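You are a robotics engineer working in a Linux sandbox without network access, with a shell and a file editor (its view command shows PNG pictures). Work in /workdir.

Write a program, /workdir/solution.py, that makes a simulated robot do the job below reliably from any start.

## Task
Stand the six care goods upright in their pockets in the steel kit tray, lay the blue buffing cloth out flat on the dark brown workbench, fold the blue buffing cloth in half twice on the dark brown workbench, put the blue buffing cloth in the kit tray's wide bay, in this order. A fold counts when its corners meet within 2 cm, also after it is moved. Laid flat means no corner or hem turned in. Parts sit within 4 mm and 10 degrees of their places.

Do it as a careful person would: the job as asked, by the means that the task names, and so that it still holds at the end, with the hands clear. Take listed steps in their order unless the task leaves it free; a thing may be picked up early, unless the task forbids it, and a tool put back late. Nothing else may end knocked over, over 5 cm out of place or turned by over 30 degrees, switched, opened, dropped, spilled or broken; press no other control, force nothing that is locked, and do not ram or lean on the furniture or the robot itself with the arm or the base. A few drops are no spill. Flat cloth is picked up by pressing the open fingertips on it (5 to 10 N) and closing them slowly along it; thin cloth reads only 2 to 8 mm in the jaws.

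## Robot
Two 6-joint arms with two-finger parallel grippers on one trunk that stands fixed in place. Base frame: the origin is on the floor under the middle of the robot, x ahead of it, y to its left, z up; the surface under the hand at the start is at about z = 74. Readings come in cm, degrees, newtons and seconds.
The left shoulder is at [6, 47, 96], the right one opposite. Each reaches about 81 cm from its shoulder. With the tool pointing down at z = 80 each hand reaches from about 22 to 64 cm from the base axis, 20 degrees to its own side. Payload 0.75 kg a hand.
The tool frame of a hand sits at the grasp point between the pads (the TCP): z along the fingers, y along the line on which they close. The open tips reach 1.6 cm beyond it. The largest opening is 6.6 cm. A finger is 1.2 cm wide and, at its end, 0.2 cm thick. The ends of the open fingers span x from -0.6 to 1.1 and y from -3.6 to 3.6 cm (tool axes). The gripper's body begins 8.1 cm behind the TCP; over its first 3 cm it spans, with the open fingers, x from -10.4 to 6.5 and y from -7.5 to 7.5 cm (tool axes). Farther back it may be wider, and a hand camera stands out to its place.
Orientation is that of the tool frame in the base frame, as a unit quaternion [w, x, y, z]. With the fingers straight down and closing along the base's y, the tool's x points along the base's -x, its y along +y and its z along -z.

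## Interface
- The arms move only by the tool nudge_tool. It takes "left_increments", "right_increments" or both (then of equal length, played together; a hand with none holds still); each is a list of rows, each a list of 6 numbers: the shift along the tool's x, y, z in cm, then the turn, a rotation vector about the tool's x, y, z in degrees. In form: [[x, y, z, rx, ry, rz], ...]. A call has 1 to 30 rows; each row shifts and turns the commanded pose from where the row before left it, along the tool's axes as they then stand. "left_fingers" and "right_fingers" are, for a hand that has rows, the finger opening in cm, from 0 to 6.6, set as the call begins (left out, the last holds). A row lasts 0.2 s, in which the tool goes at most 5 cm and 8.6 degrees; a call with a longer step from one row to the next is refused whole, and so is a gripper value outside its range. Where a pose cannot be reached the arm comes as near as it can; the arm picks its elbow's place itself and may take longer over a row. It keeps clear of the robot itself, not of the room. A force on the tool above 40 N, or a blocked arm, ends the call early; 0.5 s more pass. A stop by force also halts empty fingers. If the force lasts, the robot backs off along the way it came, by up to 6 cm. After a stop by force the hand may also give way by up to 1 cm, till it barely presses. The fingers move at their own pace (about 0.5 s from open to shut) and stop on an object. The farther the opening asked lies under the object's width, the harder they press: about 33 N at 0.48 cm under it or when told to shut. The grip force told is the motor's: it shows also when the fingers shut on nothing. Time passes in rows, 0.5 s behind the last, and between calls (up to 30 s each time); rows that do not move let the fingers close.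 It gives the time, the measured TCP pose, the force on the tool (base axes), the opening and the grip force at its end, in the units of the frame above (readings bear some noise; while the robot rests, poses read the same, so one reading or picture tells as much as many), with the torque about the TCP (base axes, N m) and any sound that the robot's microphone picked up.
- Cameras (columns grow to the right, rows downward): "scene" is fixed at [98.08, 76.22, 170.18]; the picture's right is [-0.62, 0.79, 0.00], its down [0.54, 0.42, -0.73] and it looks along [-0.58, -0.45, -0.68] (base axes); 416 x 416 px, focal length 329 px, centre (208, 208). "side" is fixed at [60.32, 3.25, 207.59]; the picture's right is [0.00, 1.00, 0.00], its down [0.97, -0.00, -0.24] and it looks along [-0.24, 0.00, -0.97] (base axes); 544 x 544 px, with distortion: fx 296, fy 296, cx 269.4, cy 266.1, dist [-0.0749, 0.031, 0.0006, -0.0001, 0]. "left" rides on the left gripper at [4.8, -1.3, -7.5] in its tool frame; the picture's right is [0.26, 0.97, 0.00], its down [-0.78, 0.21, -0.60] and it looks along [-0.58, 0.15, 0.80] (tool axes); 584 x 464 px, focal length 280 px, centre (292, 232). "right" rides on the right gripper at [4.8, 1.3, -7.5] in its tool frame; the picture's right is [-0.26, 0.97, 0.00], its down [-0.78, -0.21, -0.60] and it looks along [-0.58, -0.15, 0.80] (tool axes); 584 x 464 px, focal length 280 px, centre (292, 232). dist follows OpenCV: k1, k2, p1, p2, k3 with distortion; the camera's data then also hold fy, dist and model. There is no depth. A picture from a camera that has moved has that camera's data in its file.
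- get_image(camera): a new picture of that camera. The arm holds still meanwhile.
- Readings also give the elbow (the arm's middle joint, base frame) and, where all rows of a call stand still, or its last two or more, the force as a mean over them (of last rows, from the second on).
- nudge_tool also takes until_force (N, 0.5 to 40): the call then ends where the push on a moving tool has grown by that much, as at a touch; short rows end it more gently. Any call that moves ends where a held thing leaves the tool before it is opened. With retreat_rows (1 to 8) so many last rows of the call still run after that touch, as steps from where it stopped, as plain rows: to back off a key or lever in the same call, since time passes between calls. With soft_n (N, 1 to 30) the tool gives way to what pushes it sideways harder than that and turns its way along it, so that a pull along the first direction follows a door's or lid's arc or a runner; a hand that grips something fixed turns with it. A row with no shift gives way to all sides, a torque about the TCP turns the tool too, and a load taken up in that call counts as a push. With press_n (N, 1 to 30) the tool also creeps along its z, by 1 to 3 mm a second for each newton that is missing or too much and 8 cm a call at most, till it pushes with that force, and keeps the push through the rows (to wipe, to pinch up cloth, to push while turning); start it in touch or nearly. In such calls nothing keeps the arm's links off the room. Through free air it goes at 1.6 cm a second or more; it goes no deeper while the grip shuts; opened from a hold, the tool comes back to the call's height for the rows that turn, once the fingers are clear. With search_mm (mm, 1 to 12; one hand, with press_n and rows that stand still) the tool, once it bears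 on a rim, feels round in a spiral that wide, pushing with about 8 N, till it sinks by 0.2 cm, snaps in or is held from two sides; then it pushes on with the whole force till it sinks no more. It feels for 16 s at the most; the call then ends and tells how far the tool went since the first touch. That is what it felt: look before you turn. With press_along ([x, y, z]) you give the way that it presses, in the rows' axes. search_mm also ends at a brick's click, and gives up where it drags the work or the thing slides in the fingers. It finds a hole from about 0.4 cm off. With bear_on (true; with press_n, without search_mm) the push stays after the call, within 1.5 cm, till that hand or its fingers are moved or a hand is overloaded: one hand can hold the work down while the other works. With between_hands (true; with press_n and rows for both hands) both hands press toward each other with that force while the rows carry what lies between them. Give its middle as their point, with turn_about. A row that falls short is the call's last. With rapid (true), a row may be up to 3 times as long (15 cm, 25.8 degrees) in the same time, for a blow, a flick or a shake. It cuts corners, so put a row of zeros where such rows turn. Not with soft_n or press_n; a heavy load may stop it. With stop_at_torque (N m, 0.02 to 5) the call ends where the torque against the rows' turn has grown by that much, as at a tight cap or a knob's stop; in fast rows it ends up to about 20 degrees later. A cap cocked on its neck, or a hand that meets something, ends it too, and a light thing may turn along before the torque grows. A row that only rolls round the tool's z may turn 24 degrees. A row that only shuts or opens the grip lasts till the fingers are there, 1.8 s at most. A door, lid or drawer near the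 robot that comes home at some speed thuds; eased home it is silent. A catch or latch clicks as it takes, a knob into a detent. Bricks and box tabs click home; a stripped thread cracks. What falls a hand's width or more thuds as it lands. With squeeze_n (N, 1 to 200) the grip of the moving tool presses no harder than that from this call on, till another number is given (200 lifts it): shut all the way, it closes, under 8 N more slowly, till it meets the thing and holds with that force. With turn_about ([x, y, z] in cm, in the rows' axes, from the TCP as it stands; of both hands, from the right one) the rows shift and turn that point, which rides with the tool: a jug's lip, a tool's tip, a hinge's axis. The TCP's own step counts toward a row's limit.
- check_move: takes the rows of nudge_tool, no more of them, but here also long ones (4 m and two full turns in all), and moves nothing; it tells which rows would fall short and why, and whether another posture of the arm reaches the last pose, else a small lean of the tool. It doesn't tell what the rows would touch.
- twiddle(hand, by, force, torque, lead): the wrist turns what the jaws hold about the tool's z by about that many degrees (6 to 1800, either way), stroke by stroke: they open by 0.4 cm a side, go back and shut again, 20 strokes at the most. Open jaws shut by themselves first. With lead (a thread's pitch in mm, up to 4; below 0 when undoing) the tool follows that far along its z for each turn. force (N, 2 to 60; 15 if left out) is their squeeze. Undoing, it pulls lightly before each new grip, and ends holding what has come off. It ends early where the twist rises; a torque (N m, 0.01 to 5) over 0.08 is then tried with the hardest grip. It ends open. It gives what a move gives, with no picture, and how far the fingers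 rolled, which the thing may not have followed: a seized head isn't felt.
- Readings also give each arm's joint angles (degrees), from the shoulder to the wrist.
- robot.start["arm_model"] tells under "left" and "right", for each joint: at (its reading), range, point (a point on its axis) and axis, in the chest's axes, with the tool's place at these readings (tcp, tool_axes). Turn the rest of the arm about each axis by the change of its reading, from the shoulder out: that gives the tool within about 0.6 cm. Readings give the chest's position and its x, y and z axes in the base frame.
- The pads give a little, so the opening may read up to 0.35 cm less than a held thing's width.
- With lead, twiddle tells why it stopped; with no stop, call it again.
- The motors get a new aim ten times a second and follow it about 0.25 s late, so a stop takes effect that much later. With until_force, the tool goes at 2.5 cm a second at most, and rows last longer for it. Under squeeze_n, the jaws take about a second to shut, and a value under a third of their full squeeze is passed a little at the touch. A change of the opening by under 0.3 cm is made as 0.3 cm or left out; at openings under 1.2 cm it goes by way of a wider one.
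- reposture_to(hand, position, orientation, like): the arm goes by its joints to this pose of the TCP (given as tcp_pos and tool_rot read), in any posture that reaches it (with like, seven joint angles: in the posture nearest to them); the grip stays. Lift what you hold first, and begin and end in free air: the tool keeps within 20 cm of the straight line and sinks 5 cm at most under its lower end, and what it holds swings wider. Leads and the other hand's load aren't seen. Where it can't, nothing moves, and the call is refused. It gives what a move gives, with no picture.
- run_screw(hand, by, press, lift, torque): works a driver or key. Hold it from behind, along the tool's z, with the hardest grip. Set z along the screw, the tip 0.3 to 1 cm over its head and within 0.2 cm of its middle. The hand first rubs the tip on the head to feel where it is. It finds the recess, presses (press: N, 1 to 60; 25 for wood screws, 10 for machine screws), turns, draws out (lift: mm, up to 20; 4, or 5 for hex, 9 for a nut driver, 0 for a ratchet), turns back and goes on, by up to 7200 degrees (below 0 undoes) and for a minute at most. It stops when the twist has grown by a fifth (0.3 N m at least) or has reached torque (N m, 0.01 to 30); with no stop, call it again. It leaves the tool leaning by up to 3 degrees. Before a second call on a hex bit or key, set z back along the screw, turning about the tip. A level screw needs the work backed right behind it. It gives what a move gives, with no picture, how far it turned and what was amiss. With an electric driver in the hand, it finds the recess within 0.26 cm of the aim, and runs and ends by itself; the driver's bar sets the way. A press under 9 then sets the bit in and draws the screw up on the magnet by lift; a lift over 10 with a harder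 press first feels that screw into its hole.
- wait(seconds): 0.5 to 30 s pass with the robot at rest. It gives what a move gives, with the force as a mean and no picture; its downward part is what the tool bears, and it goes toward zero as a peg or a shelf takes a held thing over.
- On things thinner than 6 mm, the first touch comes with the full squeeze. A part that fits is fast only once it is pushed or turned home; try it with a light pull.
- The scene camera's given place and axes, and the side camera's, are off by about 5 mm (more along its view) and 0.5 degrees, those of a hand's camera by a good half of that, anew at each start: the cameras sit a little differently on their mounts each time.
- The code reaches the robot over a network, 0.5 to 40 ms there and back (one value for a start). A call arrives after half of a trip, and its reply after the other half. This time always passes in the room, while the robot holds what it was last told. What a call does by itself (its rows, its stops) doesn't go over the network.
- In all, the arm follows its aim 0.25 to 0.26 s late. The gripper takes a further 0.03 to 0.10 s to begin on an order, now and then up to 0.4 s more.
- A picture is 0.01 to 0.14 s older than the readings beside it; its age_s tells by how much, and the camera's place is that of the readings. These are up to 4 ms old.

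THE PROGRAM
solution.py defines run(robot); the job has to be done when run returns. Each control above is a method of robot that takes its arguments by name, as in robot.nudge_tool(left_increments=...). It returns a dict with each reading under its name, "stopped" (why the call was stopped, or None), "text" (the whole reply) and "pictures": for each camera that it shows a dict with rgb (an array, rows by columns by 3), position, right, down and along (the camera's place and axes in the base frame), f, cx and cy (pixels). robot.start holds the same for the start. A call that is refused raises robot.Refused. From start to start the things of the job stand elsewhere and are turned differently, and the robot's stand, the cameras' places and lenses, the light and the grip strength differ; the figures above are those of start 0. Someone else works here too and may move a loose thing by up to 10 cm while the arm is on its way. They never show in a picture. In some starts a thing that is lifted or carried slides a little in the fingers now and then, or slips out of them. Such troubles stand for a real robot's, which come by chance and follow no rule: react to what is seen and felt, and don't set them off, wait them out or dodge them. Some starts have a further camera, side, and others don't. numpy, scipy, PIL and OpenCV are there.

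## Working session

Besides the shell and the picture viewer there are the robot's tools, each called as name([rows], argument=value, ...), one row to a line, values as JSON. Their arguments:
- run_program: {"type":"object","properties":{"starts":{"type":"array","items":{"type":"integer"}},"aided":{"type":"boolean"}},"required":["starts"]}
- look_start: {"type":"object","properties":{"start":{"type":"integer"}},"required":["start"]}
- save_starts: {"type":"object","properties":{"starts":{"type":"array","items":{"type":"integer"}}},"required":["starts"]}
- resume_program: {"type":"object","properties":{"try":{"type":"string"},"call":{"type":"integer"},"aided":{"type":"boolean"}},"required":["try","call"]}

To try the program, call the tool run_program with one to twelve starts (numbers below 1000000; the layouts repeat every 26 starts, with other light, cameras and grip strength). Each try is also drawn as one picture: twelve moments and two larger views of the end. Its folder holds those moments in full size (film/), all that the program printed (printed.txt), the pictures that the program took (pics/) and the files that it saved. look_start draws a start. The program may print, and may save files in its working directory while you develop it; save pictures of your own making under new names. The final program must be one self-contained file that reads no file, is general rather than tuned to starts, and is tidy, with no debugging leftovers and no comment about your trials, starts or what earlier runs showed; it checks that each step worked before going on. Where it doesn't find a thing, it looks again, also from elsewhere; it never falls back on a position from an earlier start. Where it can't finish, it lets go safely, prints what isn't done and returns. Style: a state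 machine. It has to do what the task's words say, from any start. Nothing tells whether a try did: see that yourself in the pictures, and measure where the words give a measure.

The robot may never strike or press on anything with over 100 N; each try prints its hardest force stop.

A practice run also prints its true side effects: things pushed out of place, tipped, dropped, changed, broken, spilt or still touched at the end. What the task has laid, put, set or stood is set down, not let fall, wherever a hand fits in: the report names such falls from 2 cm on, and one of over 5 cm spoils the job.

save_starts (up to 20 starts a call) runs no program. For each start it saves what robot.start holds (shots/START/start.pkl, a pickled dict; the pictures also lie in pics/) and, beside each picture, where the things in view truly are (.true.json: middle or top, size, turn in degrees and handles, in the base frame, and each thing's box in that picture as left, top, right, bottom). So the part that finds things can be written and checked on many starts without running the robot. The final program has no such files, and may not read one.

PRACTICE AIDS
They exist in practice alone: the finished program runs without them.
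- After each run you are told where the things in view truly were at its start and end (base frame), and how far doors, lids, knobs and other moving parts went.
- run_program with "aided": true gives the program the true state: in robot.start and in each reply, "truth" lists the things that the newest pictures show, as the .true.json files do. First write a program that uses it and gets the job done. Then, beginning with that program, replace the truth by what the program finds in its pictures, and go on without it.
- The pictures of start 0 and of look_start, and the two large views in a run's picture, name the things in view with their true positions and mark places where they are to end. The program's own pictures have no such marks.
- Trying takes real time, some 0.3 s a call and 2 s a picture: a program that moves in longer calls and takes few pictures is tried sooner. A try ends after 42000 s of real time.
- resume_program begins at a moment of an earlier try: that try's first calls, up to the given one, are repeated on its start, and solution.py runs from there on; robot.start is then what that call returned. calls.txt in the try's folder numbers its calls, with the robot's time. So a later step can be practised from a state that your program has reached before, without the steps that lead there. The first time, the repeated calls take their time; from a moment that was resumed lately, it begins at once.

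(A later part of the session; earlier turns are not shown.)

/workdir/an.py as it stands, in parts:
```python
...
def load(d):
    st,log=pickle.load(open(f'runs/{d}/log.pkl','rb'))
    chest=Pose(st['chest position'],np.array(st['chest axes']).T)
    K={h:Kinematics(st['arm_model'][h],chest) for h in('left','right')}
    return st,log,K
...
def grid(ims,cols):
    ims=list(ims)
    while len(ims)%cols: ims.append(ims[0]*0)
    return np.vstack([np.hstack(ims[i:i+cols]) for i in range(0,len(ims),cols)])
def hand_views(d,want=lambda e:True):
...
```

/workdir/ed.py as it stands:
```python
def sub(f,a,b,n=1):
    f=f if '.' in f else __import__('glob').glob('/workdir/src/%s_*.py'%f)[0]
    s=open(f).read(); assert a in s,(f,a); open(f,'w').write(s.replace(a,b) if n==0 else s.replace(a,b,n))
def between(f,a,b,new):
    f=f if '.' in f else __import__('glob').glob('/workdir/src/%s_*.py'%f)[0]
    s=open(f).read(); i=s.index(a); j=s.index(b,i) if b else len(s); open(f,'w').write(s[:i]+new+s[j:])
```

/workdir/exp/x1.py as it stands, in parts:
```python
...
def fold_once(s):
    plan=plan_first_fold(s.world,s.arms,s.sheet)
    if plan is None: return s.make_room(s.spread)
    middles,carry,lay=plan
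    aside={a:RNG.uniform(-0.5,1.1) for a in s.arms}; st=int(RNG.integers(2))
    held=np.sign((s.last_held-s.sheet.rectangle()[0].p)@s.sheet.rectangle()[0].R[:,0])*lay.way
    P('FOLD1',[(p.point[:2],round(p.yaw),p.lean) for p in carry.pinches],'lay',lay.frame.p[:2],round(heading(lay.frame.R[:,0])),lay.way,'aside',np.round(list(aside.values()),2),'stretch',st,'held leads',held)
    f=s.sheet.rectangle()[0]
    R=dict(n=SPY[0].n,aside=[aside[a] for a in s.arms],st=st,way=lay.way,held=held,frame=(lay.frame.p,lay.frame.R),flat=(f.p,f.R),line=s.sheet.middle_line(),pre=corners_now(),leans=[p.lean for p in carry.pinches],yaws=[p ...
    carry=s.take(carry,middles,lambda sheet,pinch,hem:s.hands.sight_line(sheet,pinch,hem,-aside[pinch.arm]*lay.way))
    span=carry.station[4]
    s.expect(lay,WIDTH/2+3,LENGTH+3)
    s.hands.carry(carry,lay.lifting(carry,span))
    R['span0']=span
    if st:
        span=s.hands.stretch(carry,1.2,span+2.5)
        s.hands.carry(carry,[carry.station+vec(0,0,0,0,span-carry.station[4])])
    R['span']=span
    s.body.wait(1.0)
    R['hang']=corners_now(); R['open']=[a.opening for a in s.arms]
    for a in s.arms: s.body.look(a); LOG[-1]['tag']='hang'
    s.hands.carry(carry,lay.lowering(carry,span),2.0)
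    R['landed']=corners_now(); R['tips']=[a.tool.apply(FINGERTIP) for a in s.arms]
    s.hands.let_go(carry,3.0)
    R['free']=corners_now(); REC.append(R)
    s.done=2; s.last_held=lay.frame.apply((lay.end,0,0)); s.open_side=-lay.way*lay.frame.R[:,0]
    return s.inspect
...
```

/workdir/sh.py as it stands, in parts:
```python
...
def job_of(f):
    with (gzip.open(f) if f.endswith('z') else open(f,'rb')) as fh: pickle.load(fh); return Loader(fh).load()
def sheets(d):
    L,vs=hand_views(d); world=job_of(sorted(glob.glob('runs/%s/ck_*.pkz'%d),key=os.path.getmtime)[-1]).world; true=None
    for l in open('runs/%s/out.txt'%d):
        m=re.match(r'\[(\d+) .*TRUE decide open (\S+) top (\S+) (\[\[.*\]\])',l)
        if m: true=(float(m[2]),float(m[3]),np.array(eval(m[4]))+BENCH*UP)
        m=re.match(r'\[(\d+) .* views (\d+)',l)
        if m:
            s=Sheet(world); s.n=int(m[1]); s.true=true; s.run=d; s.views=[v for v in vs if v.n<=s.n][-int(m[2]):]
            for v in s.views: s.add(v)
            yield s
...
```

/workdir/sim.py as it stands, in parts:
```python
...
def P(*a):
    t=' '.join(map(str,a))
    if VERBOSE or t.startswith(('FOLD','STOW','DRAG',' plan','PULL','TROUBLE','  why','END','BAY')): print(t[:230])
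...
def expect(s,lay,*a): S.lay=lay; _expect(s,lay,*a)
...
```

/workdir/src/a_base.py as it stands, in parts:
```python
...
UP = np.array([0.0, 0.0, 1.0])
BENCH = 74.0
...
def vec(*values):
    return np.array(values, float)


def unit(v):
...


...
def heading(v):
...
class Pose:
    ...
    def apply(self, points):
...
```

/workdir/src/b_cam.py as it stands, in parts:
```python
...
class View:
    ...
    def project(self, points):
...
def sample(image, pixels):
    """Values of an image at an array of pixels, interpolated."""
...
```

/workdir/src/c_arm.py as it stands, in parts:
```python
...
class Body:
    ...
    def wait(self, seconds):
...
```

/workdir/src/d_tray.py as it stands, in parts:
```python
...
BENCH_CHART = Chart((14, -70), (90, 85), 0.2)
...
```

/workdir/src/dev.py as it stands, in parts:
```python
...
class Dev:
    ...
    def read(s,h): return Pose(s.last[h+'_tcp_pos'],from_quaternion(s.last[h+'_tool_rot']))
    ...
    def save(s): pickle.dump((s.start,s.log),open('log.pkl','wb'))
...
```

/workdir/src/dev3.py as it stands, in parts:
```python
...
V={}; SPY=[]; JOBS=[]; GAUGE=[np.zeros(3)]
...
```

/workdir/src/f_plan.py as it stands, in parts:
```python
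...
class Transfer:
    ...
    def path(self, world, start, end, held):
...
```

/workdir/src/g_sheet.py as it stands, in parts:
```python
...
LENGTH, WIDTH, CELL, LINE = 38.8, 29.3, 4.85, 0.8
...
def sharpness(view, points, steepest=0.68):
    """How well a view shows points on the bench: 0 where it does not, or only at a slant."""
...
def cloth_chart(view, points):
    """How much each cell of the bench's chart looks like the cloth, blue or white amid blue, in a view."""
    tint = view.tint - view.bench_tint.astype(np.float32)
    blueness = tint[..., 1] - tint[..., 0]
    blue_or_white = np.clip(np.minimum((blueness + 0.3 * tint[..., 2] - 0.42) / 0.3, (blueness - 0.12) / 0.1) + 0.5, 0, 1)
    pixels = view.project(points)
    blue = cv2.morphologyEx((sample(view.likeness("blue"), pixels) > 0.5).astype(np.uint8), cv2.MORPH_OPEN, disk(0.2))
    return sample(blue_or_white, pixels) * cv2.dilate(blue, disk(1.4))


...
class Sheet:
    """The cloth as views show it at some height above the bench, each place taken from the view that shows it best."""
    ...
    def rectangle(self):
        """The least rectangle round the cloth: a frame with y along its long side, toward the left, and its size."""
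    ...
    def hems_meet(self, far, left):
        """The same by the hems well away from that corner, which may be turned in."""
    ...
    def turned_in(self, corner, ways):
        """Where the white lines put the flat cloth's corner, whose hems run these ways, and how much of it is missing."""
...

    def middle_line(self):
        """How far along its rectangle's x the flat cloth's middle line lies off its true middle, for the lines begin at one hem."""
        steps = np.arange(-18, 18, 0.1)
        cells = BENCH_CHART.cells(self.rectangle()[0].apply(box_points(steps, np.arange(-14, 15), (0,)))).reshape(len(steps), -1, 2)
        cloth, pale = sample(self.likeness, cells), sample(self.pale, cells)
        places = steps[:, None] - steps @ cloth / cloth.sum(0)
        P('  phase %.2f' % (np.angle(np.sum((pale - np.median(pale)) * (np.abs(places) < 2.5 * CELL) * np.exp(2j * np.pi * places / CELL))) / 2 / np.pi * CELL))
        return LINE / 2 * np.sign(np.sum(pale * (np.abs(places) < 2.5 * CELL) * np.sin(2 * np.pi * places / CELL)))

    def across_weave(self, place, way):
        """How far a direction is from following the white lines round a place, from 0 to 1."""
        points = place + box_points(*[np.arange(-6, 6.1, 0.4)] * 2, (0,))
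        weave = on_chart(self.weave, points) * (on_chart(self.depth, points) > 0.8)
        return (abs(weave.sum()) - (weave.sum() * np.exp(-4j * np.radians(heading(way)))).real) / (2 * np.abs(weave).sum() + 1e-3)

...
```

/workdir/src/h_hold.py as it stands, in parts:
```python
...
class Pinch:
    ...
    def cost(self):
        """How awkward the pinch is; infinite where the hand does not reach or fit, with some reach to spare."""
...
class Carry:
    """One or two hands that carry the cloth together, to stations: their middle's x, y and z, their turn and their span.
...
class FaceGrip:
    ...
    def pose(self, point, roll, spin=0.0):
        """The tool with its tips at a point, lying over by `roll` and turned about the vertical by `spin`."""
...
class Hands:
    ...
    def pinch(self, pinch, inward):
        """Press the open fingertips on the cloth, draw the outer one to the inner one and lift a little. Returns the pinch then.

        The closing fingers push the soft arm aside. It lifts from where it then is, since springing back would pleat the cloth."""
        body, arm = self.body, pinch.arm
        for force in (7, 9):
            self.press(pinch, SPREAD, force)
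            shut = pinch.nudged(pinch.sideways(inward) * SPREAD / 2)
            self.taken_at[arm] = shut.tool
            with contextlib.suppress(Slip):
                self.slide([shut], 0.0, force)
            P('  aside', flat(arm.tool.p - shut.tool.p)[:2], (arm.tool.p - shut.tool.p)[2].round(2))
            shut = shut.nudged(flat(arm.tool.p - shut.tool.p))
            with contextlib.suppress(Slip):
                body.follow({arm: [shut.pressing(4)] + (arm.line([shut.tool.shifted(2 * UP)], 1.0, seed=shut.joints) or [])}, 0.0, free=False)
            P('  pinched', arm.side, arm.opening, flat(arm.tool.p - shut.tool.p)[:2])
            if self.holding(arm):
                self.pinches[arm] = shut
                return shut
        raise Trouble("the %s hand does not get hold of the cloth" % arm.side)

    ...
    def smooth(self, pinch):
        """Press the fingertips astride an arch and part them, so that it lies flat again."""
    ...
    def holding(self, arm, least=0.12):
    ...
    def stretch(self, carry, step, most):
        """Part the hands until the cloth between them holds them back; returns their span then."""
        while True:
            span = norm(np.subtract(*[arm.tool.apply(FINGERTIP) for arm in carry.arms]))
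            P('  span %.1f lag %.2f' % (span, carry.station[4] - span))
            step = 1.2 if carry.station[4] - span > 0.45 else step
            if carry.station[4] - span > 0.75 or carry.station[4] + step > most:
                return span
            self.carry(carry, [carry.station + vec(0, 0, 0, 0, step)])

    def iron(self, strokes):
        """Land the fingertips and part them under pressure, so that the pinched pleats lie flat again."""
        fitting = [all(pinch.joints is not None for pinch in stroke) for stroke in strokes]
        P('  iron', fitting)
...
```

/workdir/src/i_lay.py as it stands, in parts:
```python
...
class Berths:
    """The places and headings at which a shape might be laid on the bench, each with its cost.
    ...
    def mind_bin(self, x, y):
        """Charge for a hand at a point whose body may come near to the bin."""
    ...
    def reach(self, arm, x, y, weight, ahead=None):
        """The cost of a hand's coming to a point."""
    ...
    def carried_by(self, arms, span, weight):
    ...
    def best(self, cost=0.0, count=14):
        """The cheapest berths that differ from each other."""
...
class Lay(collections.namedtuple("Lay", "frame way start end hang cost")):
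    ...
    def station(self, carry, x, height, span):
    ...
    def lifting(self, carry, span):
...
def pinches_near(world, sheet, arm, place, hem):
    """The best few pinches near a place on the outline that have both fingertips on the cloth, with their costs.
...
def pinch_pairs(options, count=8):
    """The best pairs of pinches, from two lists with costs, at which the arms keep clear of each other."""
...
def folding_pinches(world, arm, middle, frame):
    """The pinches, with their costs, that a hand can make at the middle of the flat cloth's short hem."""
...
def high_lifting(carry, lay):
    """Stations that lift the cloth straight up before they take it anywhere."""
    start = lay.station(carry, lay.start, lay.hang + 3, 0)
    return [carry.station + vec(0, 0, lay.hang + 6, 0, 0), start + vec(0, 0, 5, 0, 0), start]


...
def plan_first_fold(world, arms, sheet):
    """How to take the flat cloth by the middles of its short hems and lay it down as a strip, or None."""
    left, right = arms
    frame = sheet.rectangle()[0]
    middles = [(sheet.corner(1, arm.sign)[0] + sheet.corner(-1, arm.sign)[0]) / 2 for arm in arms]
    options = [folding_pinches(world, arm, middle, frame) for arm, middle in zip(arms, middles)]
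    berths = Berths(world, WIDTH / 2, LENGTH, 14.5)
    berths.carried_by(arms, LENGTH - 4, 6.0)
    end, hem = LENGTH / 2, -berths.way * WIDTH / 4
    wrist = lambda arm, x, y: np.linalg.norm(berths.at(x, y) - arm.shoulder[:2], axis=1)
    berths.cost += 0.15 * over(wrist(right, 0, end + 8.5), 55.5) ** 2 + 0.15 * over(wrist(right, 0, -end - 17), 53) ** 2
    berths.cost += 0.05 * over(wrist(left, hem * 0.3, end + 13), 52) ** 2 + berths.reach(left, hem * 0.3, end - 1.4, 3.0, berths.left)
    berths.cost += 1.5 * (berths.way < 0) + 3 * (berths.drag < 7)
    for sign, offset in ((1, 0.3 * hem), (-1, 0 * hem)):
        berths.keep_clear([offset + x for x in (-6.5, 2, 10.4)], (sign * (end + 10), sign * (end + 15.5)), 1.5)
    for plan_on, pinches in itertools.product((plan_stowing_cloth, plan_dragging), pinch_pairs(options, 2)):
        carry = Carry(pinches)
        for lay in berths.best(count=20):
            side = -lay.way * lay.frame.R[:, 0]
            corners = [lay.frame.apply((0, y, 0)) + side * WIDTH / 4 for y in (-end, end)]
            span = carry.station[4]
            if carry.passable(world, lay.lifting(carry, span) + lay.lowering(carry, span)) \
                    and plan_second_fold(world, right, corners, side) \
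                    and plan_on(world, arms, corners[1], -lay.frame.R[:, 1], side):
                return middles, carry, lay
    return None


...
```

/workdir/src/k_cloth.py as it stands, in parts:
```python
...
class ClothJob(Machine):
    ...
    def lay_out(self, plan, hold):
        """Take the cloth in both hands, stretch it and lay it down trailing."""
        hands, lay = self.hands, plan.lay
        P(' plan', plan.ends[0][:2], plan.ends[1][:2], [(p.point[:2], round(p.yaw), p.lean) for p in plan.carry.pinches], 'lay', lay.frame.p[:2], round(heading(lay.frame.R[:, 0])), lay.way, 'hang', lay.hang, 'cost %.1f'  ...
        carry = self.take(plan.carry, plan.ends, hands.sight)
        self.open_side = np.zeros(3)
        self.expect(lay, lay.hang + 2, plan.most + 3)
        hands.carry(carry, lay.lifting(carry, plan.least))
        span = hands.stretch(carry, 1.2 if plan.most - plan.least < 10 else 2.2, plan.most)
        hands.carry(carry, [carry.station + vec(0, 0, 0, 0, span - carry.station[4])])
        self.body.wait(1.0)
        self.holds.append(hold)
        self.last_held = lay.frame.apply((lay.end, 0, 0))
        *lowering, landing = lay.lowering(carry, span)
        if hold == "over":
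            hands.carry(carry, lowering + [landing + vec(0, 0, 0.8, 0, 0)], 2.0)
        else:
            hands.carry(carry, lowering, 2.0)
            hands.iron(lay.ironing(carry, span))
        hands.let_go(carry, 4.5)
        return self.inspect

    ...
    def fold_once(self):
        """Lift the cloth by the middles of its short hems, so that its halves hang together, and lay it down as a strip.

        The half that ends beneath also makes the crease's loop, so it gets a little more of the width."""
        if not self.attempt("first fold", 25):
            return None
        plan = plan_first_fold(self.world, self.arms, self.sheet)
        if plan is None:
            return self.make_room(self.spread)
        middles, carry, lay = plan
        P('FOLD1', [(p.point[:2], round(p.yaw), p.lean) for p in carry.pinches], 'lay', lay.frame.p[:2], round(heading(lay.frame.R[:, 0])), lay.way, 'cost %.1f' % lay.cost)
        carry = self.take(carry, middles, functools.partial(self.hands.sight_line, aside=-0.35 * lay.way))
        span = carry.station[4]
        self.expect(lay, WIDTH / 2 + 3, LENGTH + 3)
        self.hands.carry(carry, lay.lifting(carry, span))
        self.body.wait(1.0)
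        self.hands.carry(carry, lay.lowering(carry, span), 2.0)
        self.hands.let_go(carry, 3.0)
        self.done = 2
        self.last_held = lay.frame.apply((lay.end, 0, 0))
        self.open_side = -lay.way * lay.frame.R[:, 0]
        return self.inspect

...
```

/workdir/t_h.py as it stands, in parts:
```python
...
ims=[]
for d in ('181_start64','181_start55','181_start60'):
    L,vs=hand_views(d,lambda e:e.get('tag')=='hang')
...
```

View /workdir/v/a.jpg

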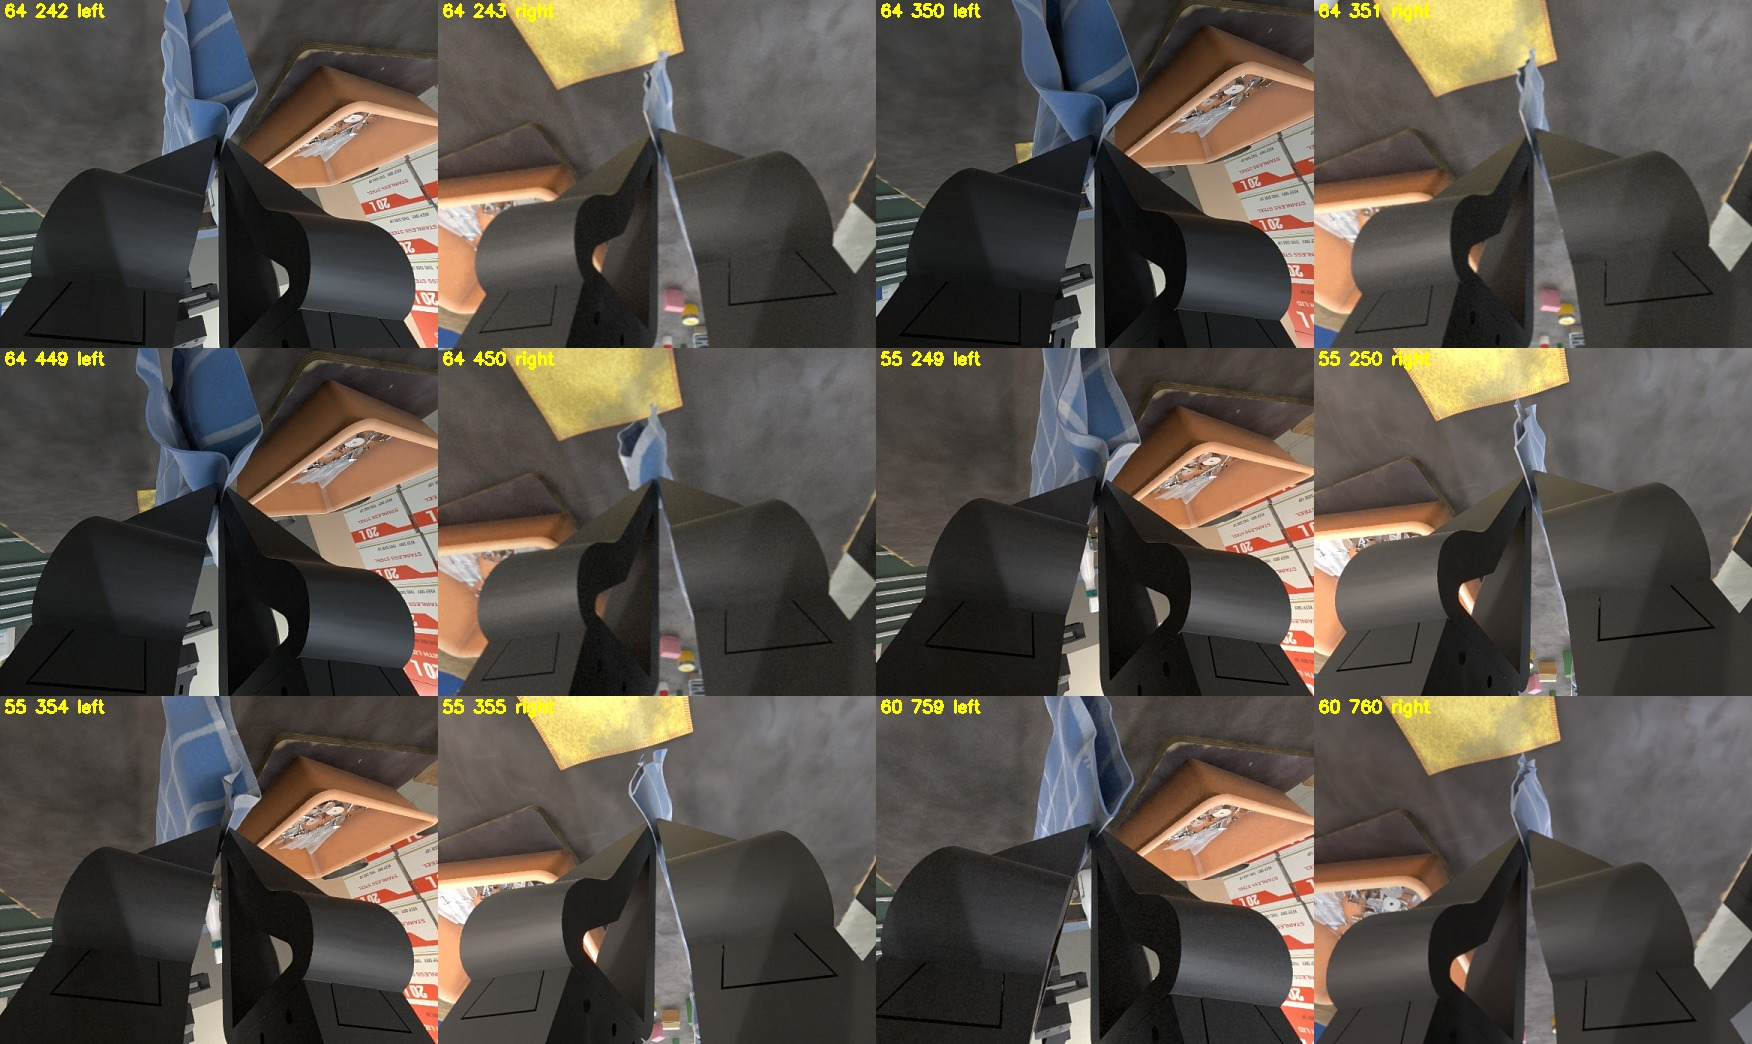

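```bash
cd /workdir && python3 - <<'E'
from ed import *
sub('g','''    blueness = tint[..., 1] - tint[..., 0]
''','''    blueness = tint[..., 1] - tint[..., 0] + 0.15 * np.clip((view.smooth[..., 1] - 225) / 25, 0, 1)
''')
sub('g','''blue or white amid blue, in a view."""''','''blue or white amid blue, in a view. Glare takes the blue out of white."""''')
E
cat > t_c.py <<'E'
exec(open('sh.py').read())
ims=[]
for d in ('181_start64','181_start55','181_start60'):
    REC=pickle.load(open('runs/%s/rec.pkl'%d,'rb'))[:3]; world=job_of(sorted(glob.glob('runs/%s/ck_*.pkz'%d),key=os.path.getmtime)[-1]).world
    for R in REC:
        row=[]
        for n,key in((R['n'],'pre'),(R['n2'],'free')):
            L,vs=hand_views(d,lambda e:n-8<e['n']<=n); s=Sheet(world,vs); f=s.rectangle()[0]
            for sg in(1,-1):
                far=R['way']*(1 if key=='pre' else -1); c=s.hems_meet(far,sg)[0]; ways=-(f.R[:,:2]*(far,sg)).T
                m=s.turned_in(c,ways)[1]; v=max(vs,key=lambda v:sharpness(v,c[None]+2*ways.sum(0))[0])
                g=np.arange(-2,9,0.05); pts=c+0.2*UP+g[:,None,None]*ways[0]+g[:,None]*ways[1]
                im=(255*(sample(v.rgb,v.project(pts))/255.)**0.9).astype(np.uint8); e=v.pose.p-c
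                cv2.putText(im,'%s %d %s %.1f eye %.1f %.1f'%(d[-2:],n,'LR'[sg<0],m,e@ways[0]/e[2],e@ways[1]/e[2]),(2,12),0,0.42,(255,255,0),1); ims.append(im)
save('a.jpg',grid(ims,8))
E
python3 t_c.py
```

```text
(no output)
```

View /workdir/v/a.jpg

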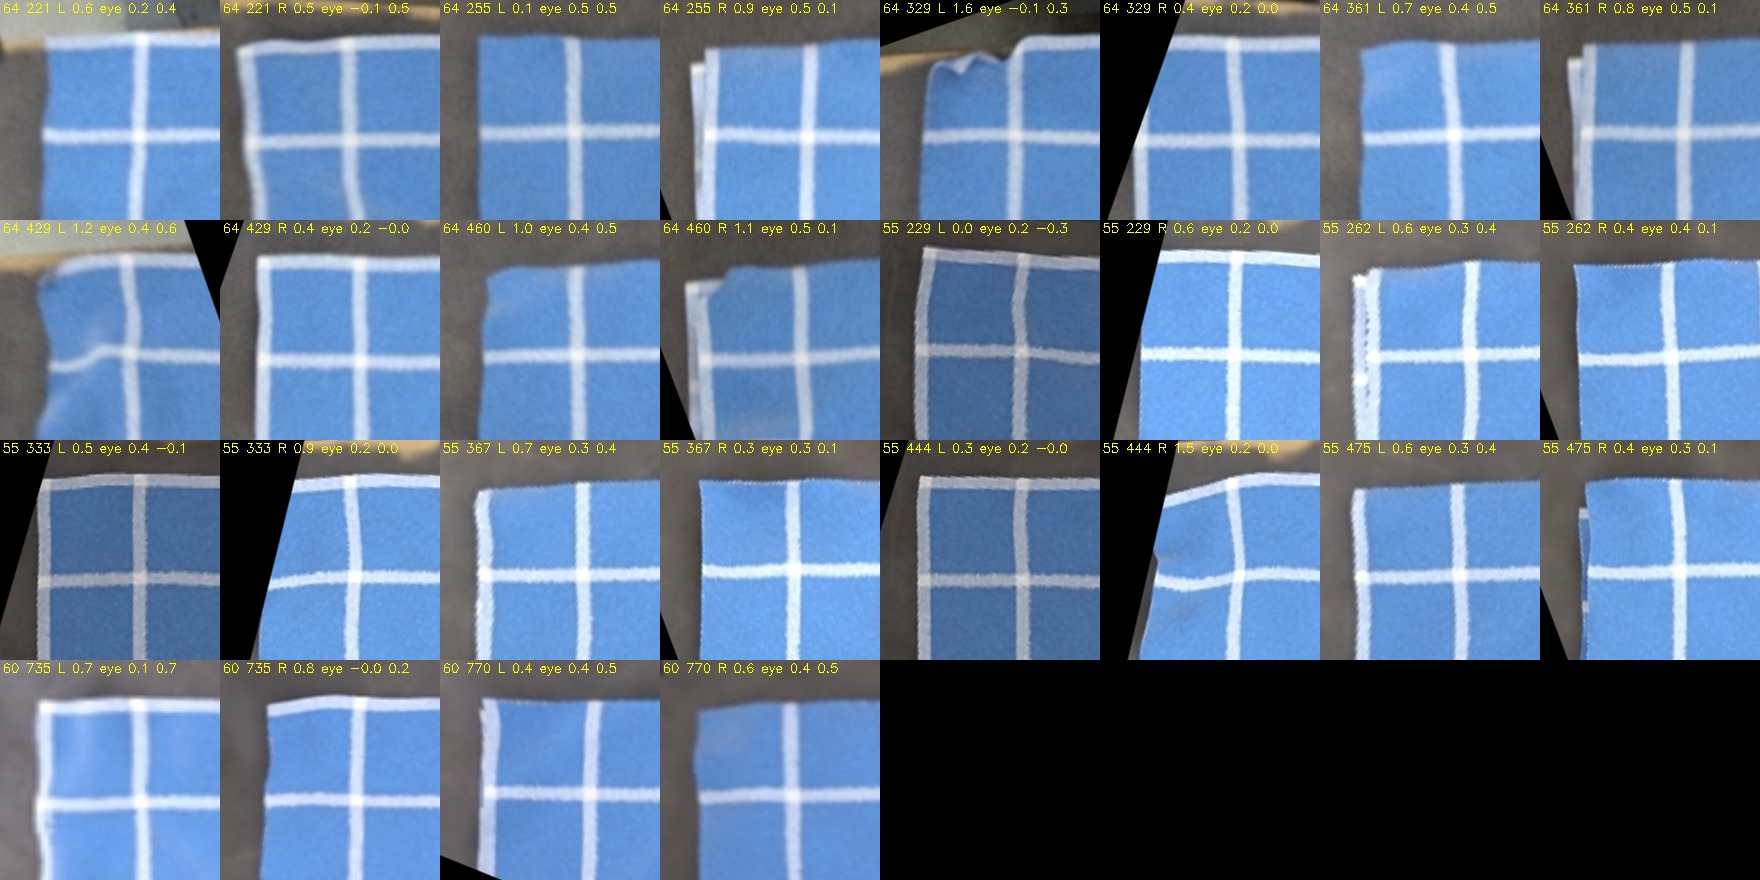

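```bash
cd /workdir && cat sim.py allsim.sh
```

```text
# offline run of the cloth states: exact arms, drawn pictures, scripted cloth
import sys,os,json,glob,traceback,types
args=sys.argv[1:]; os.makedirs('/tmp/sim%d'%os.getpid(),exist_ok=True); os.chdir('/tmp/sim%d'%os.getpid())
for _f in sorted(glob.glob('/workdir/src/[a-z]_*.py'))+['/workdir/src/dev3.py']: exec(compile(open(_f).read(),_f,'exec'))
class Fake: start={}; Refused=KeyError
Spy(Fake()); KEEP.clear(); VERBOSE='-v' in args; LINES=[]
def P(*a):
    t=' '.join(map(str,a))
    if VERBOSE or t.startswith(('FOLD','STOW','DRAG',' plan','PULL','TROUBLE','  why','END','BAY')): print(t[:230])
SHOW=lambda j:None; EXTRA=lambda *a:None
def truth(n):
    th={}
    for f in glob.glob('/workdir/shots/%d/pics/*.true.json'%n):
        for t in json.load(open(f))['things']: th[t['name']]=t
    return th
TEX=Chart((0,-120),(110,90),0.2); S=types.SimpleNamespace()
def rect(frame,a,b): return frame.apply(np.array([(-a,-b,0),(a,-b,0),(a,b,0),(-a,b,0)])/2)
def paint():
    im=np.full(TEX.shape+(3,),(150,150,135),np.uint8); T=Pose(S.table,np.eye(3))
    for poly,col in ((rect(T,72,158),(59,55,54)),(rect(T.shifted(vec(25,-9.2,0)),36,27.5),(170,100,60)),(rect(T.shifted(vec(-3,-38,0)),15,15),(150,135,50)),(rect(S.tray,26.8,24.6),(170,170,170)),(S.cloth,(55,85,130))):
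        im[TEX.polygon(poly)>0]=col
    S.im=im
def picture(self,cam):
    a=self.left if cam=='left' else self.right; pose=a.camera_at(a.q)[0]; SPY[0].n+=1
    pic=dict(rgb=np.zeros((464,584,3),np.uint8),position=pose.p,right=pose.R[:,0],down=pose.R[:,1],along=pose.R[:,2],f=280,cx=292,cy=232)
    pts=vec(25,-20,BENCH+0.2)+np.array([(0,0,0),(1,0,0),(1,1,0),(0,1,0)])*5; K=np.array([[280,0,291.5],[0,280,231.5],[0,0,1]])
    H=K@pose.R.T@np.column_stack([vec(0.2,0,0),vec(0,0.2,0),vec(*TEX.low,BENCH+0.2)-pose.p])
    pic['rgb']=cv2.warpPerspective(S.im,H,(584,464)); return View(pic)
def send(self,rows,fingers=None,**o):
    SPY[0].n+=1; SPY[0].clock+=0.5+0.2*max(map(len,rows.values()))
    for a,r in rows.items():
        assert all(norm(x[:3])<=5 and norm(x[3:])<=8.6 for x in r),('row too long',max(norm(x[:3]) for x in r),max(norm(x[3:]) for x in r))
        a.q=a.goal.copy()
        if fingers is not None: a.opening=max(fingers,0.37)
    g=arms_apart({a:a.q for a in self.arms})
    if g<1: print('ARMS MEET %.1f'%g)
Body.send=send; Body.picture=picture; Body.wait=lambda s,t:None; Arm.learn_give=lambda s,m:None; Job.locate_tray=lambda s:(s.body.park(s.right),s.body.travel(s.left,next(s.left.viewpoints(s.world.tray.apply([0,0,FOAM]),(28,33,38),87))))
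_expect=ClothJob.expect
def expect(s,lay,*a): S.lay=lay; _expect(s,lay,*a)
ClothJob.expect=expect
_let=Hands.let_go
def let_go(s,carry,o):
    _let(s,carry,o); l=S.lay; w=l.way
    if l.hang==26:
        S.cloth=rect(l.frame,WIDTH,LENGTH); S.hems+=1
        if S.hems==1:
            a,b=WIDTH/2,LENGTH/2; S.cloth=l.frame.apply(np.array([(-a,-b,0),(a-4,-b,0),(a,4-b,0),(a,b-4,0),(a-4,b,0),(-a,b,0)])*vec(w,1,1))
    elif l.hang==14.5: S.cloth=rect(l.frame,WIDTH/2,LENGTH)
    elif l.hang==22: S.cloth=l.frame.apply(np.array([(11.7,24.2,0),(-11.7,6.55,0),(-6.6,0,0),(-11.7,-6.55,0),(11.7,-24.2,0)])*vec(w,1,1))
    else: S.cloth=l.frame.apply(np.array([(21,0,0),(5,11,0),(-23,0,0),(5,-11,0)])*vec(w,1,1))
    paint()
Hands.let_go=let_go
_att=ClothJob.attempt
ClothJob.attempt=lambda s,w,l:_att(s,w,min(l,5))
World.chart_rim=lambda s,v:setattr(s,'to_bin',s.to_bin+1.5)
Sheet.alignment=lambda s,a,b,p=4:0.8
Hands.stretch=lambda s,c,step,most:most-3
_ld=Hands.lay_down
def lay_down(s,arm,*a):
    _ld(s,arm,*a)
    S.cloth=rect(S.lay.frame@Pose((0,LENGTH/4,0),np.eye(3)),WIDTH/2,LENGTH/2) if arm.side=='right' else rect(S.tray@Pose((BAY,0,BENCH),np.eye(3)),WIDTH/2,LENGTH/2); paint()
Hands.lay_down=lay_down
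Sheet.layer_corners=lambda s,c,*a:[c,c]
Sheet.creased_on_line=lambda *a:True
Sheet.turned_in=lambda s,c,w:(c,((s.outline-c)@unit(w.sum(0))).min())
LOG.append({}); OPT.clear(); Body.look=_look
_dr=ClothJob.drag
def drag(s):
    e0=s.expected.mean(0); o=s.open_end.copy(); r=_dr(s)
    if r==s.inspect: S.cloth=s.expected.mean(0)+(S.cloth-e0)@about_z(heading(s.open_end)-heading(o)).T; paint()
    return r
ClothJob.drag=drag
TABLES={(55,-35.5):(4,6,7,10,11,13,14,16,17,22,25),(60,-30.5):(0,1,2,20),(60,-20.5):(9,),(60,-10.5):(3,8,12,15,18,19,21,23),(65,-10.5):(5,),(50,-40.5):(24,)}
for n in [int(a) for a in args if a!='-v']:
    S.hems=0; th=truth(n); t=th['steel kit tray']; S.tray=level_frame(*t['centre'][:2],t['yaw']); S.table=next(vec(*k,BENCH) for k,v in TABLES.items() if n in v)
    S.cloth=np.array(th['blue buffing cloth']['corners']); m=S.cloth.mean(0); S.cloth=m+(S.cloth-m)*1.1; paint()
    with open('/workdir/runs/014_start1/ck_277.pkl','rb') as fh: pickle.load(fh); job=Loader(fh).load()
    job.calibration=types.SimpleNamespace(touch=lambda *a:None); w=job.world; w.cramped=[]; w.move_tray(S.tray); pts=BENCH_CHART.points(BENCH); col=sample(S.im,TEX.cells(pts))
    w.bare=col[...,0]==59; w.to_bin=distance_chart((col[...,0]==170)&(col[...,1]==100))-2.5; w.to_cloth=distance_chart(col[...,2]==130)
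    print('== layout',n,'tray',S.tray.p[:2],round(t['yaw']),'table',S.table[:2]); SPY[0].n=SPY[0].clock=0; t0=time.time()
    c=ClothJob(job)
    try: c.run(c.chart_bench); print('END',c.done,dict(c.attempts),'calls',SPY[0].n,'sim %.0f'%SPY[0].clock,'cpu %.0f'%(time.time()-t0))
    except Exception: print(traceback.format_exc()[-900:])
#!/bin/bash
(timeout 560 python3 -u sim.py 0 1 2 3 4 5 6 7 8 9 10 11 12 > /tmp/s1.txt 2>&1 & timeout 560 python3 -u sim.py 13 14 15 16 17 18 19 20 21 22 23 24 25 > /tmp/s2.txt 2>&1; wait)
cat /tmp/s1.txt /tmp/s2.txt | sed 's/array//g; s/  */ /g' | grep -E "${1:-^==|END|ARMS|Error}" | sed "s/'//g; s/flat, first fold, second fold, bay/ALL/; s/table.*//" | tr '\n' ' ' | sed 's/== layout/\n/g' | cut -c1-${2:-170}
```

```bash
cd /workdir && python3 - <<'E'
from ed import *
between('g','    def middle_line(','    def across_weave(','''    def middle_line(self, axis):
        """How far along an axis of its rectangle the flat cloth's middle line lies off its true middle, for the lines begin at one hem."""
        frame, steps = self.rectangle()[0], np.arange(-23, 23, 0.1)
        cells = BENCH_CHART.cells(frame.p + steps[:, None, None] * frame.R[:, axis] + np.arange(-11, 12)[:, None] * frame.R[:, 1 - axis])
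        cloth, pale = sample(self.likeness, cells), sample(self.pale, cells)
        places = steps[:, None] - steps @ cloth / cloth.sum(0)
        P('  phase %.2f' % (np.angle(np.sum((pale - np.median(pale)) * (np.abs(places) < 2.5 * CELL) * np.exp(2j * np.pi * places / CELL))) / 2 / np.pi * CELL))
        return LINE / 2 * np.sign(np.sum(pale * (np.abs(places) < 2.5 * CELL) * np.sin(2 * np.pi * places / CELL)))

''')
sub('h','sheet.middle_line()','sheet.middle_line(0)')
sub('i','''as a strip, or None."""
    left, right = arms
''','''as a strip, or None.

    A corner with one white hem curls most readily. The half that has it on the right goes beneath, so that it ends on top, in view."""
    left, right = arms
''')
sub('i',"berths.cost += 1.5 * (berths.way < 0) + 3 * (berths.drag < 7)","berths.cost += 3 * (berths.drag < 7)\n    way = V.get('way') or np.sign(sheet.middle_line(0) * sheet.middle_line(1))")
sub('i','''    for plan_on, pinches in itertools.product((plan_stowing_cloth, plan_dragging), pinch_pairs(options, 2)):
        carry = Carry(pinches)
        for lay in berths.best(count=20):''','''    for way, plan_on, pinches in itertools.product((way, -way), (plan_stowing_cloth, plan_dragging), pinch_pairs(options, 2)):
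        carry = Carry(pinches)
        for lay in berths.best(1e3 * (berths.way != way), 20):''')
sub('i','return [carry.station + vec(0, 0, lay.hang + 6, 0, 0), start','return [vec(*carry.station[:2], BENCH + lay.hang + 8, 0, 0), start')
sub('h','for force in (7, 9):','for force, least in ((7, 0.16), (9, 0.12)):')
sub('h','''            if self.holding(arm):
                self.pinches''','''            if self.holding(arm, least):
                self.pinches''')
sub('k','aside=-0.35','aside=-0.45')
sub('k','''        span = carry.station[4]
        self.expect(lay, WIDTH / 2 + 3, LENGTH + 3)
        self.hands.carry(carry, lay.lifting(carry, span))
        self.body.wait(1.0)
''','''        self.expect(lay, WIDTH / 2 + 3, LENGTH + 3)
        self.hands.carry(carry, lay.lifting(carry, carry.station[4]))
        span = self.hands.stretch(carry, 1.2, carry.station[4] + 2.5)
''')
sub('k','''        hands.carry(carry, [carry.station + vec(0, 0, 0, 0, span - carry.station[4])])
        self.body.wait(1.0)
''','')
sub('h','''returns their span then."""''','''let it come to rest at that span, and return it."""''')
sub('h','''                return span
''','''                break
''')
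sub('h','''            self.carry(carry, [carry.station + vec(0, 0, 0, 0, step)])
''','''            self.carry(carry, [carry.station + vec(0, 0, 0, 0, step)])
        self.carry(carry, [vec(*carry.station[:4], span)])
        self.body.wait(1.0)
        return span
''')
sub('sim.py',"for n in [int(a)","V['way']=int(os.environ.get('W',-1))\nfor n in [int(a)")
sub('sim.py',"Hands.stretch=lambda s,c,step,most:most-3","Hands.stretch=lambda s,c,step,most:most-2.7")
E
W=1 ./allsim.sh '^==|END|ARMS|Error|FOLD1|DRAG' 400 | sed 's/FOLD1.*lay/F1/; s/{.*}//; s/calls.*cpu/cpu/'
```

```text
 0 tray [37.7 28.3] -89  F1 [ 43. -25.] 12 1 cost 5.1 END 4  cpu 11 
 1 tray [37.1 32. ] -91  F1 [ 43. -25.] 12 1 cost 5.1 END 4  cpu 13 
 2 tray [40. 24.1] -180  F1 [ 43. -25.] 12 1 cost 7.2 END 4  cpu 11 
 3 tray [41.6 50.3] 177  F1 [ 38.5 -29.5] 0 1 cost 9.7 END 4  cpu 11 
 4 tray [36.5 26.9] 171  F1 [ 41.5 -28. ] 6 1 cost 6.2 END 4  cpu 12 
 5 tray [43.8 53. ] -93  F1 [ 40. -28.] 0 1 cost 8.0 END 4  cpu 11 
 6 tray [32.5 26. ] -88  F1 [ 41.5 -28. ] 6 1 cost 6.2 END 4  cpu 15 
 7 tray [35. 27.9] -92  F1 [ 41.5 -28. ] 6 1 cost 6.2 END 4  cpu 16 
 8 tray [37.6 47.5] -89  F1 [ 38.5 -29.5] 0 1 cost 9.7 END 4  cpu 11 
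 9 tray [37.7 30.6] -90  F1 [ 37. -26.5] 0 1 cost 10.1 END 4  cpu 11 
 10 tray [33.7 24.3] -86  F1 [ 41.5 -28. ] 6 1 cost 6.2 END 4  cpu 12 
 11 tray [35.2 26.6] 89  F1 [ 41.5 -28. ] 6 1 cost 6.2 END 4  cpu 14 
 12 tray [42.7 53.8] 178  F1 [ 38.5 -29.5] 0 1 cost 9.7 END 4  cpu 11 
 13 tray [32.7 28.5] -92  F1 [ 41.5 -28. ] 6 1 cost 6.2 END 4  cpu 12 
 14 tray [35.7 24.8] 74  F1 [ 41.5 -28. ] 6 1 cost 6.3 END 4  cpu 12 
 15 tray [37.5 45.7] -100  F1 [ 38.5 -29.5] 0 1 cost 9.7 END 4  cpu 11 
 16 tray [34.8 27.7] -94  F1 [ 41.5 -28. ] 6 1 cost 6.2 END 4  cpu 12 
 17 tray [36.3 13.6] 91  END 0  cpu 15 
 18 tray [40.3 40.8] -86  F1 [ 38.5 -29.5] 0 1 cost 9.7 END 4  cpu 12 
 19 tray [40.2 51.8] -93  F1 [ 38.5 -29.5] 0 1 cost 9.7 END 4  cpu 11 
 20 tray [38. 33.4] -90  F1 [ 43. -25.] 12 1 cost 5.1 END 4  cpu 12 
 21 tray [37.5 46.2] -92  F1 [ 38.5 -29.5] 0 1 cost 9.7 END 4  cpu 11 
 22 tray [32.8 28.1] -94  F1 [ 41.5 -28. ] 6 1 cost 6.2 END 4  cpu 13 
 23 tray [39.5 43.4] -89  F1 [ 38.5 -29.5] 0 1 cost 9.7 END 4  cpu 12 
 24 tray [32.7 21.2] 94  END 0  cpu 24 
 25 tray [34.7 22.7] 7  F1 [ 41.5 -28. ] 6 1 cost 6.2 END 4  cpu 11 
```

```bash
cd /workdir && W=1 python3 -u sim.py 17 24 | sed 's/array//g; s/np.float64//g' | cut -c1-220; ls shots/17/pics
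```

```text
== layout 17 tray [36.3 13.6] 91 table [ 55.  -35.5]
PULL [ 27.83 -12.63] right 61
 plan [34.8 -4.6] [ 39.2 -47. ] [(([34.3 , -8.85]), -17, 23.0), (([ 38.95, -42.25]), 6, 0.0)] lay [ 38.5 -25. ] 0 -1 hang 22.0 cost 18.6 ends
  why {'room left t': 7, 'joints left': 14, 'room left walls': 2, 'room left plate': 8, 'room left foam': 1}
TROUBLE cramped [ 38.4 -25.   74. ]
 plan [27.2 -1.2] [ 27.2 -48.8] [(([27.7 , -5.45]), 0, 0.0), (([ 27.7, -44.3]), 0, 0.0)] lay [ 35.5 -26.5] 0 -1 hang 22.0 cost 15.6 ends
  why {'room left walls': 2, 'room left foam': 1, 'room left t': 1, 'room left plate': 1}
TROUBLE cramped [ 35.4 -26.4  74. ]
 plan [24.2 -2.6] [ 24.2 -50.2] [(([26.7 , -6.35]), 225, 20.0), (([ 24.7, -45.7]), 0, -12)] lay [ 38.5 -25. ] 0 -1 hang 22.0 cost 21.6 ends
  why {'room left t': 6, 'room left foam': 1, 'room left plate': 2, 'joints left': 2}
TROUBLE cramped [ 38.4 -25.   74. ]
 plan [27.2 -1.2] [ 27.2 -48.8] [(([27.7 , -5.45]), 0, 0.0), (([ 27.7, -44.3]), 0, 0.0)] lay [ 35.5 -26.5] 0 -1 hang 22.0 cost 18.7 ends
  why {'room left walls': 2, 'room left foam': 1, 'room left t': 2, 'room left plate': 1}
END 0 {'spread': 6, 'pull': 1} calls 148 sim 279 cpu 15
== layout 24 tray [32.7 21.2] 94 table [ 50.  -40.5]
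PULL [34.48 -8.6 ] right 46
 plan [34.   1.6] [ 34.  -41.4] [(([32.75, -2.65]), -45, 0.0), (([ 34.  , -36.65]), 0, 0.0)] lay [ 34.  -20.5] 0 -1 hang 22.0 cost 17.0 ends
  why {'room right bin': 5, 'joints left': 3, 'room right plate': 1}
TROUBLE cramped [ 34.  -20.4  74. ]
 plan [22.8  3.4] [ 23.  -44.2] [(([23.55, -1.35]), 0, -12), (([ 23.5, -39.7]), 0, -12)] lay [ 37.  -20.5] -6 -1 hang 22.0 cost 17.9 ends
  why {'room right bin': 11}
TROUBLE cramped [ 36.84 -20.67  74.  ]
 plan [28.2  4.2] [ 23.2 -43.2] [(([30.2 ,  0.45]), 39, 0.0), (([ 24.45, -38.45]), -6, -12)] lay [ 34.  -23.5] 0 -1 hang 22.0 cost 19.6 ends
  why {'room right bin': 7, 'room left t': 1, 'room left plate': 1}
TROUBLE cramped [ 34.  -23.4  74. ]
 plan [22.8  0.4] [ 22.8 -47.2] [(([23.55, -4.1 ]), 0, -12), (([ 23.55, -42.7 ]), 0, -12)] lay [ 35.5 -26.5] 0 -1 hang 22.0 cost 19.5 ends
  why {'room right bin': 10}
END 0 {'spread': 6, 'pull': 1} calls 149 sim 274 cpu 22
000_left.json
000_left.png
000_left.true.json
000_right.json
000_right.png
000_right.true.json
000_scene.json
000_scene.png
000_scene.true.json
000_side.json
000_side.png
000_side.true.json
```

```bash
cd /workdir && cat > t_17.py <<'E'
import sys; sys.argv=['x']+sys.argv[1:]
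src=open('sim.py').read()
hook='''
_ps=plan_spreading
def plan_spreading(world,arms,sheet,ends,is_hem,turn_over=False):
    r=_ps(world,arms,sheet,ends,is_hem,turn_over)
    if is_hem and not getattr(S,'did',0)==n:
        S.did=n
        print('HEM',ends[0][:2],ends[1][:2],'->',r and r.lay.frame.p)
        berths = Berths(world, WIDTH, LENGTH, 26.0); c0=berths.cost.copy()
        berths.carried_by(arms, 31.5, 3.0); c1=berths.cost.copy()
        berths.cost += sum(berths.reach(arm, 0, arm.sign * 17.4, 6.0, berths.left) for arm in arms); c2=berths.cost.copy()
        berths.mind_bin(0, -17.4)
        for e in (ends,ends[::-1]):
            hem=unit(e[0]-e[1]); print(' pinches',[[(round(c,1),round(p.yaw),p.lean) for c,p in pinches_near(world, sheet, arm, end, hem)] for arm,end in zip(arms,e)])
        for way in(1,-1):
            for lay in berths.best(1e3*(berths.way!=way),6):
                i=np.argmin(np.abs(berths.cost-lay.cost))
                print('  way',way,lay.frame.p[:2],round(heading(lay.frame.R[:,0])),'drag',abs(lay.end-lay.start)-26,np.diff([0,c0[i],c1[i],c2[i],lay.cost]).round(1),[[len(folding_pinches(world, arm, lay.frame.apply((0, arm.sign * y, 0)), lay.frame)) for y in (18.4,20.4)] for arm in arms])
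    return r
'''
exec(src.replace("V['way']=",hook+"V['way']="))
E
python3 -u t_17.py 17 24 | sed 's/array//g; s/np.float64//g' | cut -c1-200 | grep -v "^ plan\|cramped\|why"
```

```text
== layout 17 tray [36.3 13.6] 91 table [ 55.  -35.5]
PULL [ 27.83 -12.63] right 61
HEM [27.22 -1.22] [ 50.   -31.78] -> None
 pinches [[(3.7, 239, 12.0), (3.8, -8, 2.0), (4.1, 59, 0.0), (4.3, 262, 6.0)], [(2.4, 37, 0.0), (2.7, 59, 0.0), (3.6, 127, 0.0), (3.6, 239, 0.0)]]
 pinches [[], [(3.6, 59, 0.0), (3.8, -8, 0.0), (4.8, -188, -12), (5.3, -98, 0.0)]]
  way 1 [ 38.5 -22. ] 0 drag 4.0 [4.7 8.6 0.7 0. ] [[0, 0], [2, 2]]
  way 1 [ 40. -22.] 6 drag 4.0 [ 5.9 14.2  0.6  0. ] [[0, 0], [2, 2]]
  way 1 [ 41.5 -20.5] 0 drag 4.0 [ 5.7 15.5  0.8  0. ] [[0, 0], [2, 2]]
  way 1 [ 38.5 -25. ] 0 drag 4.0 [ 3.6 18.   1.4  0. ] [[0, 0], [2, 2]]
  way 1 [ 40. -25.] 6 drag 4.0 [ 5.6 18.3  1.2  0. ] [[1, 0], [2, 2]]
  way 1 [ 40. -22.] -6 drag 4.0 [ 8.1 20.2  1.6  0. ] [[0, 0], [2, 2]]
  way -1 [ 37.  -20.5] 0 drag 4.0 [5.1 6.7 0.3 0. ] [[0, 0], [2, 2]]
  way -1 [ 37. -22.] 6 drag 4.0 [7.2 6.4 0.3 0. ] [[1, 1], [2, 2]]
  way -1 [ 37. -25.] 6 drag 4.0 [ 7.7 11.8  0.8  0. ] [[1, 1], [2, 2]]
  way -1 [ 37.  -23.5] 0 drag 4.0 [ 3.1 18.3  0.8  0. ] [[0, 0], [2, 2]]
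  way -1 [ 37. -22.] -6 drag 4.0 [ 4.9 24.3  0.9  0. ] [[0, 0], [2, 2]]
  way -1 [ 37. -28.] 6 drag 4.0 [ 7.5 23.4  1.4  0. ] [[1, 1], [2, 2]]
END 0 {'spread': 6, 'pull': 1} calls 148 sim 279 cpu 15
== layout 24 tray [32.7 21.2] 94 table [ 50.  -40.5]
PULL [34.48 -8.6 ] right 46
HEM [22.52  3.2 ] [ 45.6  -27.02] -> None
 pinches [[(4.4, 217, 20.0), (4.5, 240, 20.0), (5.7, 15, -12), (5.8, -8, -12)], [(2.0, 37, 0.0), (3.4, -53, 0.0), (3.5, 127, 0.0), (4.3, -75, 0.0)]]
 pinches [[], [(5.7, 15, -12), (5.7, -30, 20.0), (5.9, -210, 20.0), (6.2, -188, -12)]]
  way 1 [ 44.5 -13. ] 12 drag 4.0 [3.5 4.  0.  1.7] [[1, 0], [2, 2]]
  way 1 [ 47.5 -11.5] 18 drag 4.0 [5.1 1.  0.  4.2] [[0, 0], [2, 2]]
  way 1 [ 41.5 -13. ] 6 drag 4.0 [4.1 6.8 0.  0. ] [[1, 1], [2, 2]]
  way 1 [ 50.5 -11.5] 24 drag 7.5 [2.1 1.6 0.6 7. ] [[0, 0], [0, 0]]
  way 1 [ 46. -13.] 6 drag 7.5 [2.  7.8 0.1 1.4] [[1, 0], [2, 2]]
  way 1 [ 44.5 -14.5] 18 drag 4.0 [4.1 3.9 0.  5.2] [[1, 0], [2, 2]]
  way -1 [ 41.5 -14.5] 12 drag 7.5 [1.5 0.5 0.  0. ] [[1, 0], [2, 2]]
  way -1 [ 41.5 -13. ] 6 drag 7.5 [2.4 0.5 0.  0. ] [[1, 1], [2, 2]]
  way -1 [ 44.5 -13. ] 6 drag 4.0 [3.5 0.5 0.  0.3] [[1, 0], [2, 2]]
  way -1 [ 38.5 -14.5] 12 drag 7.5 [1.8 2.5 0.  0. ] [[2, 2], [2, 2]]
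  way -1 [ 40.  -14.5] 18 drag 7.5 [2.5 2.4 0.  0. ] [[2, 2], [2, 2]]
  way -1 [ 38.5 -13. ] 6 drag 7.5 [3.5 1.5 0.  0. ] [[1, 1], [2, 2]]
END 0 {'spread': 6, 'pull': 1} calls 149 sim 274 cpu 24
```

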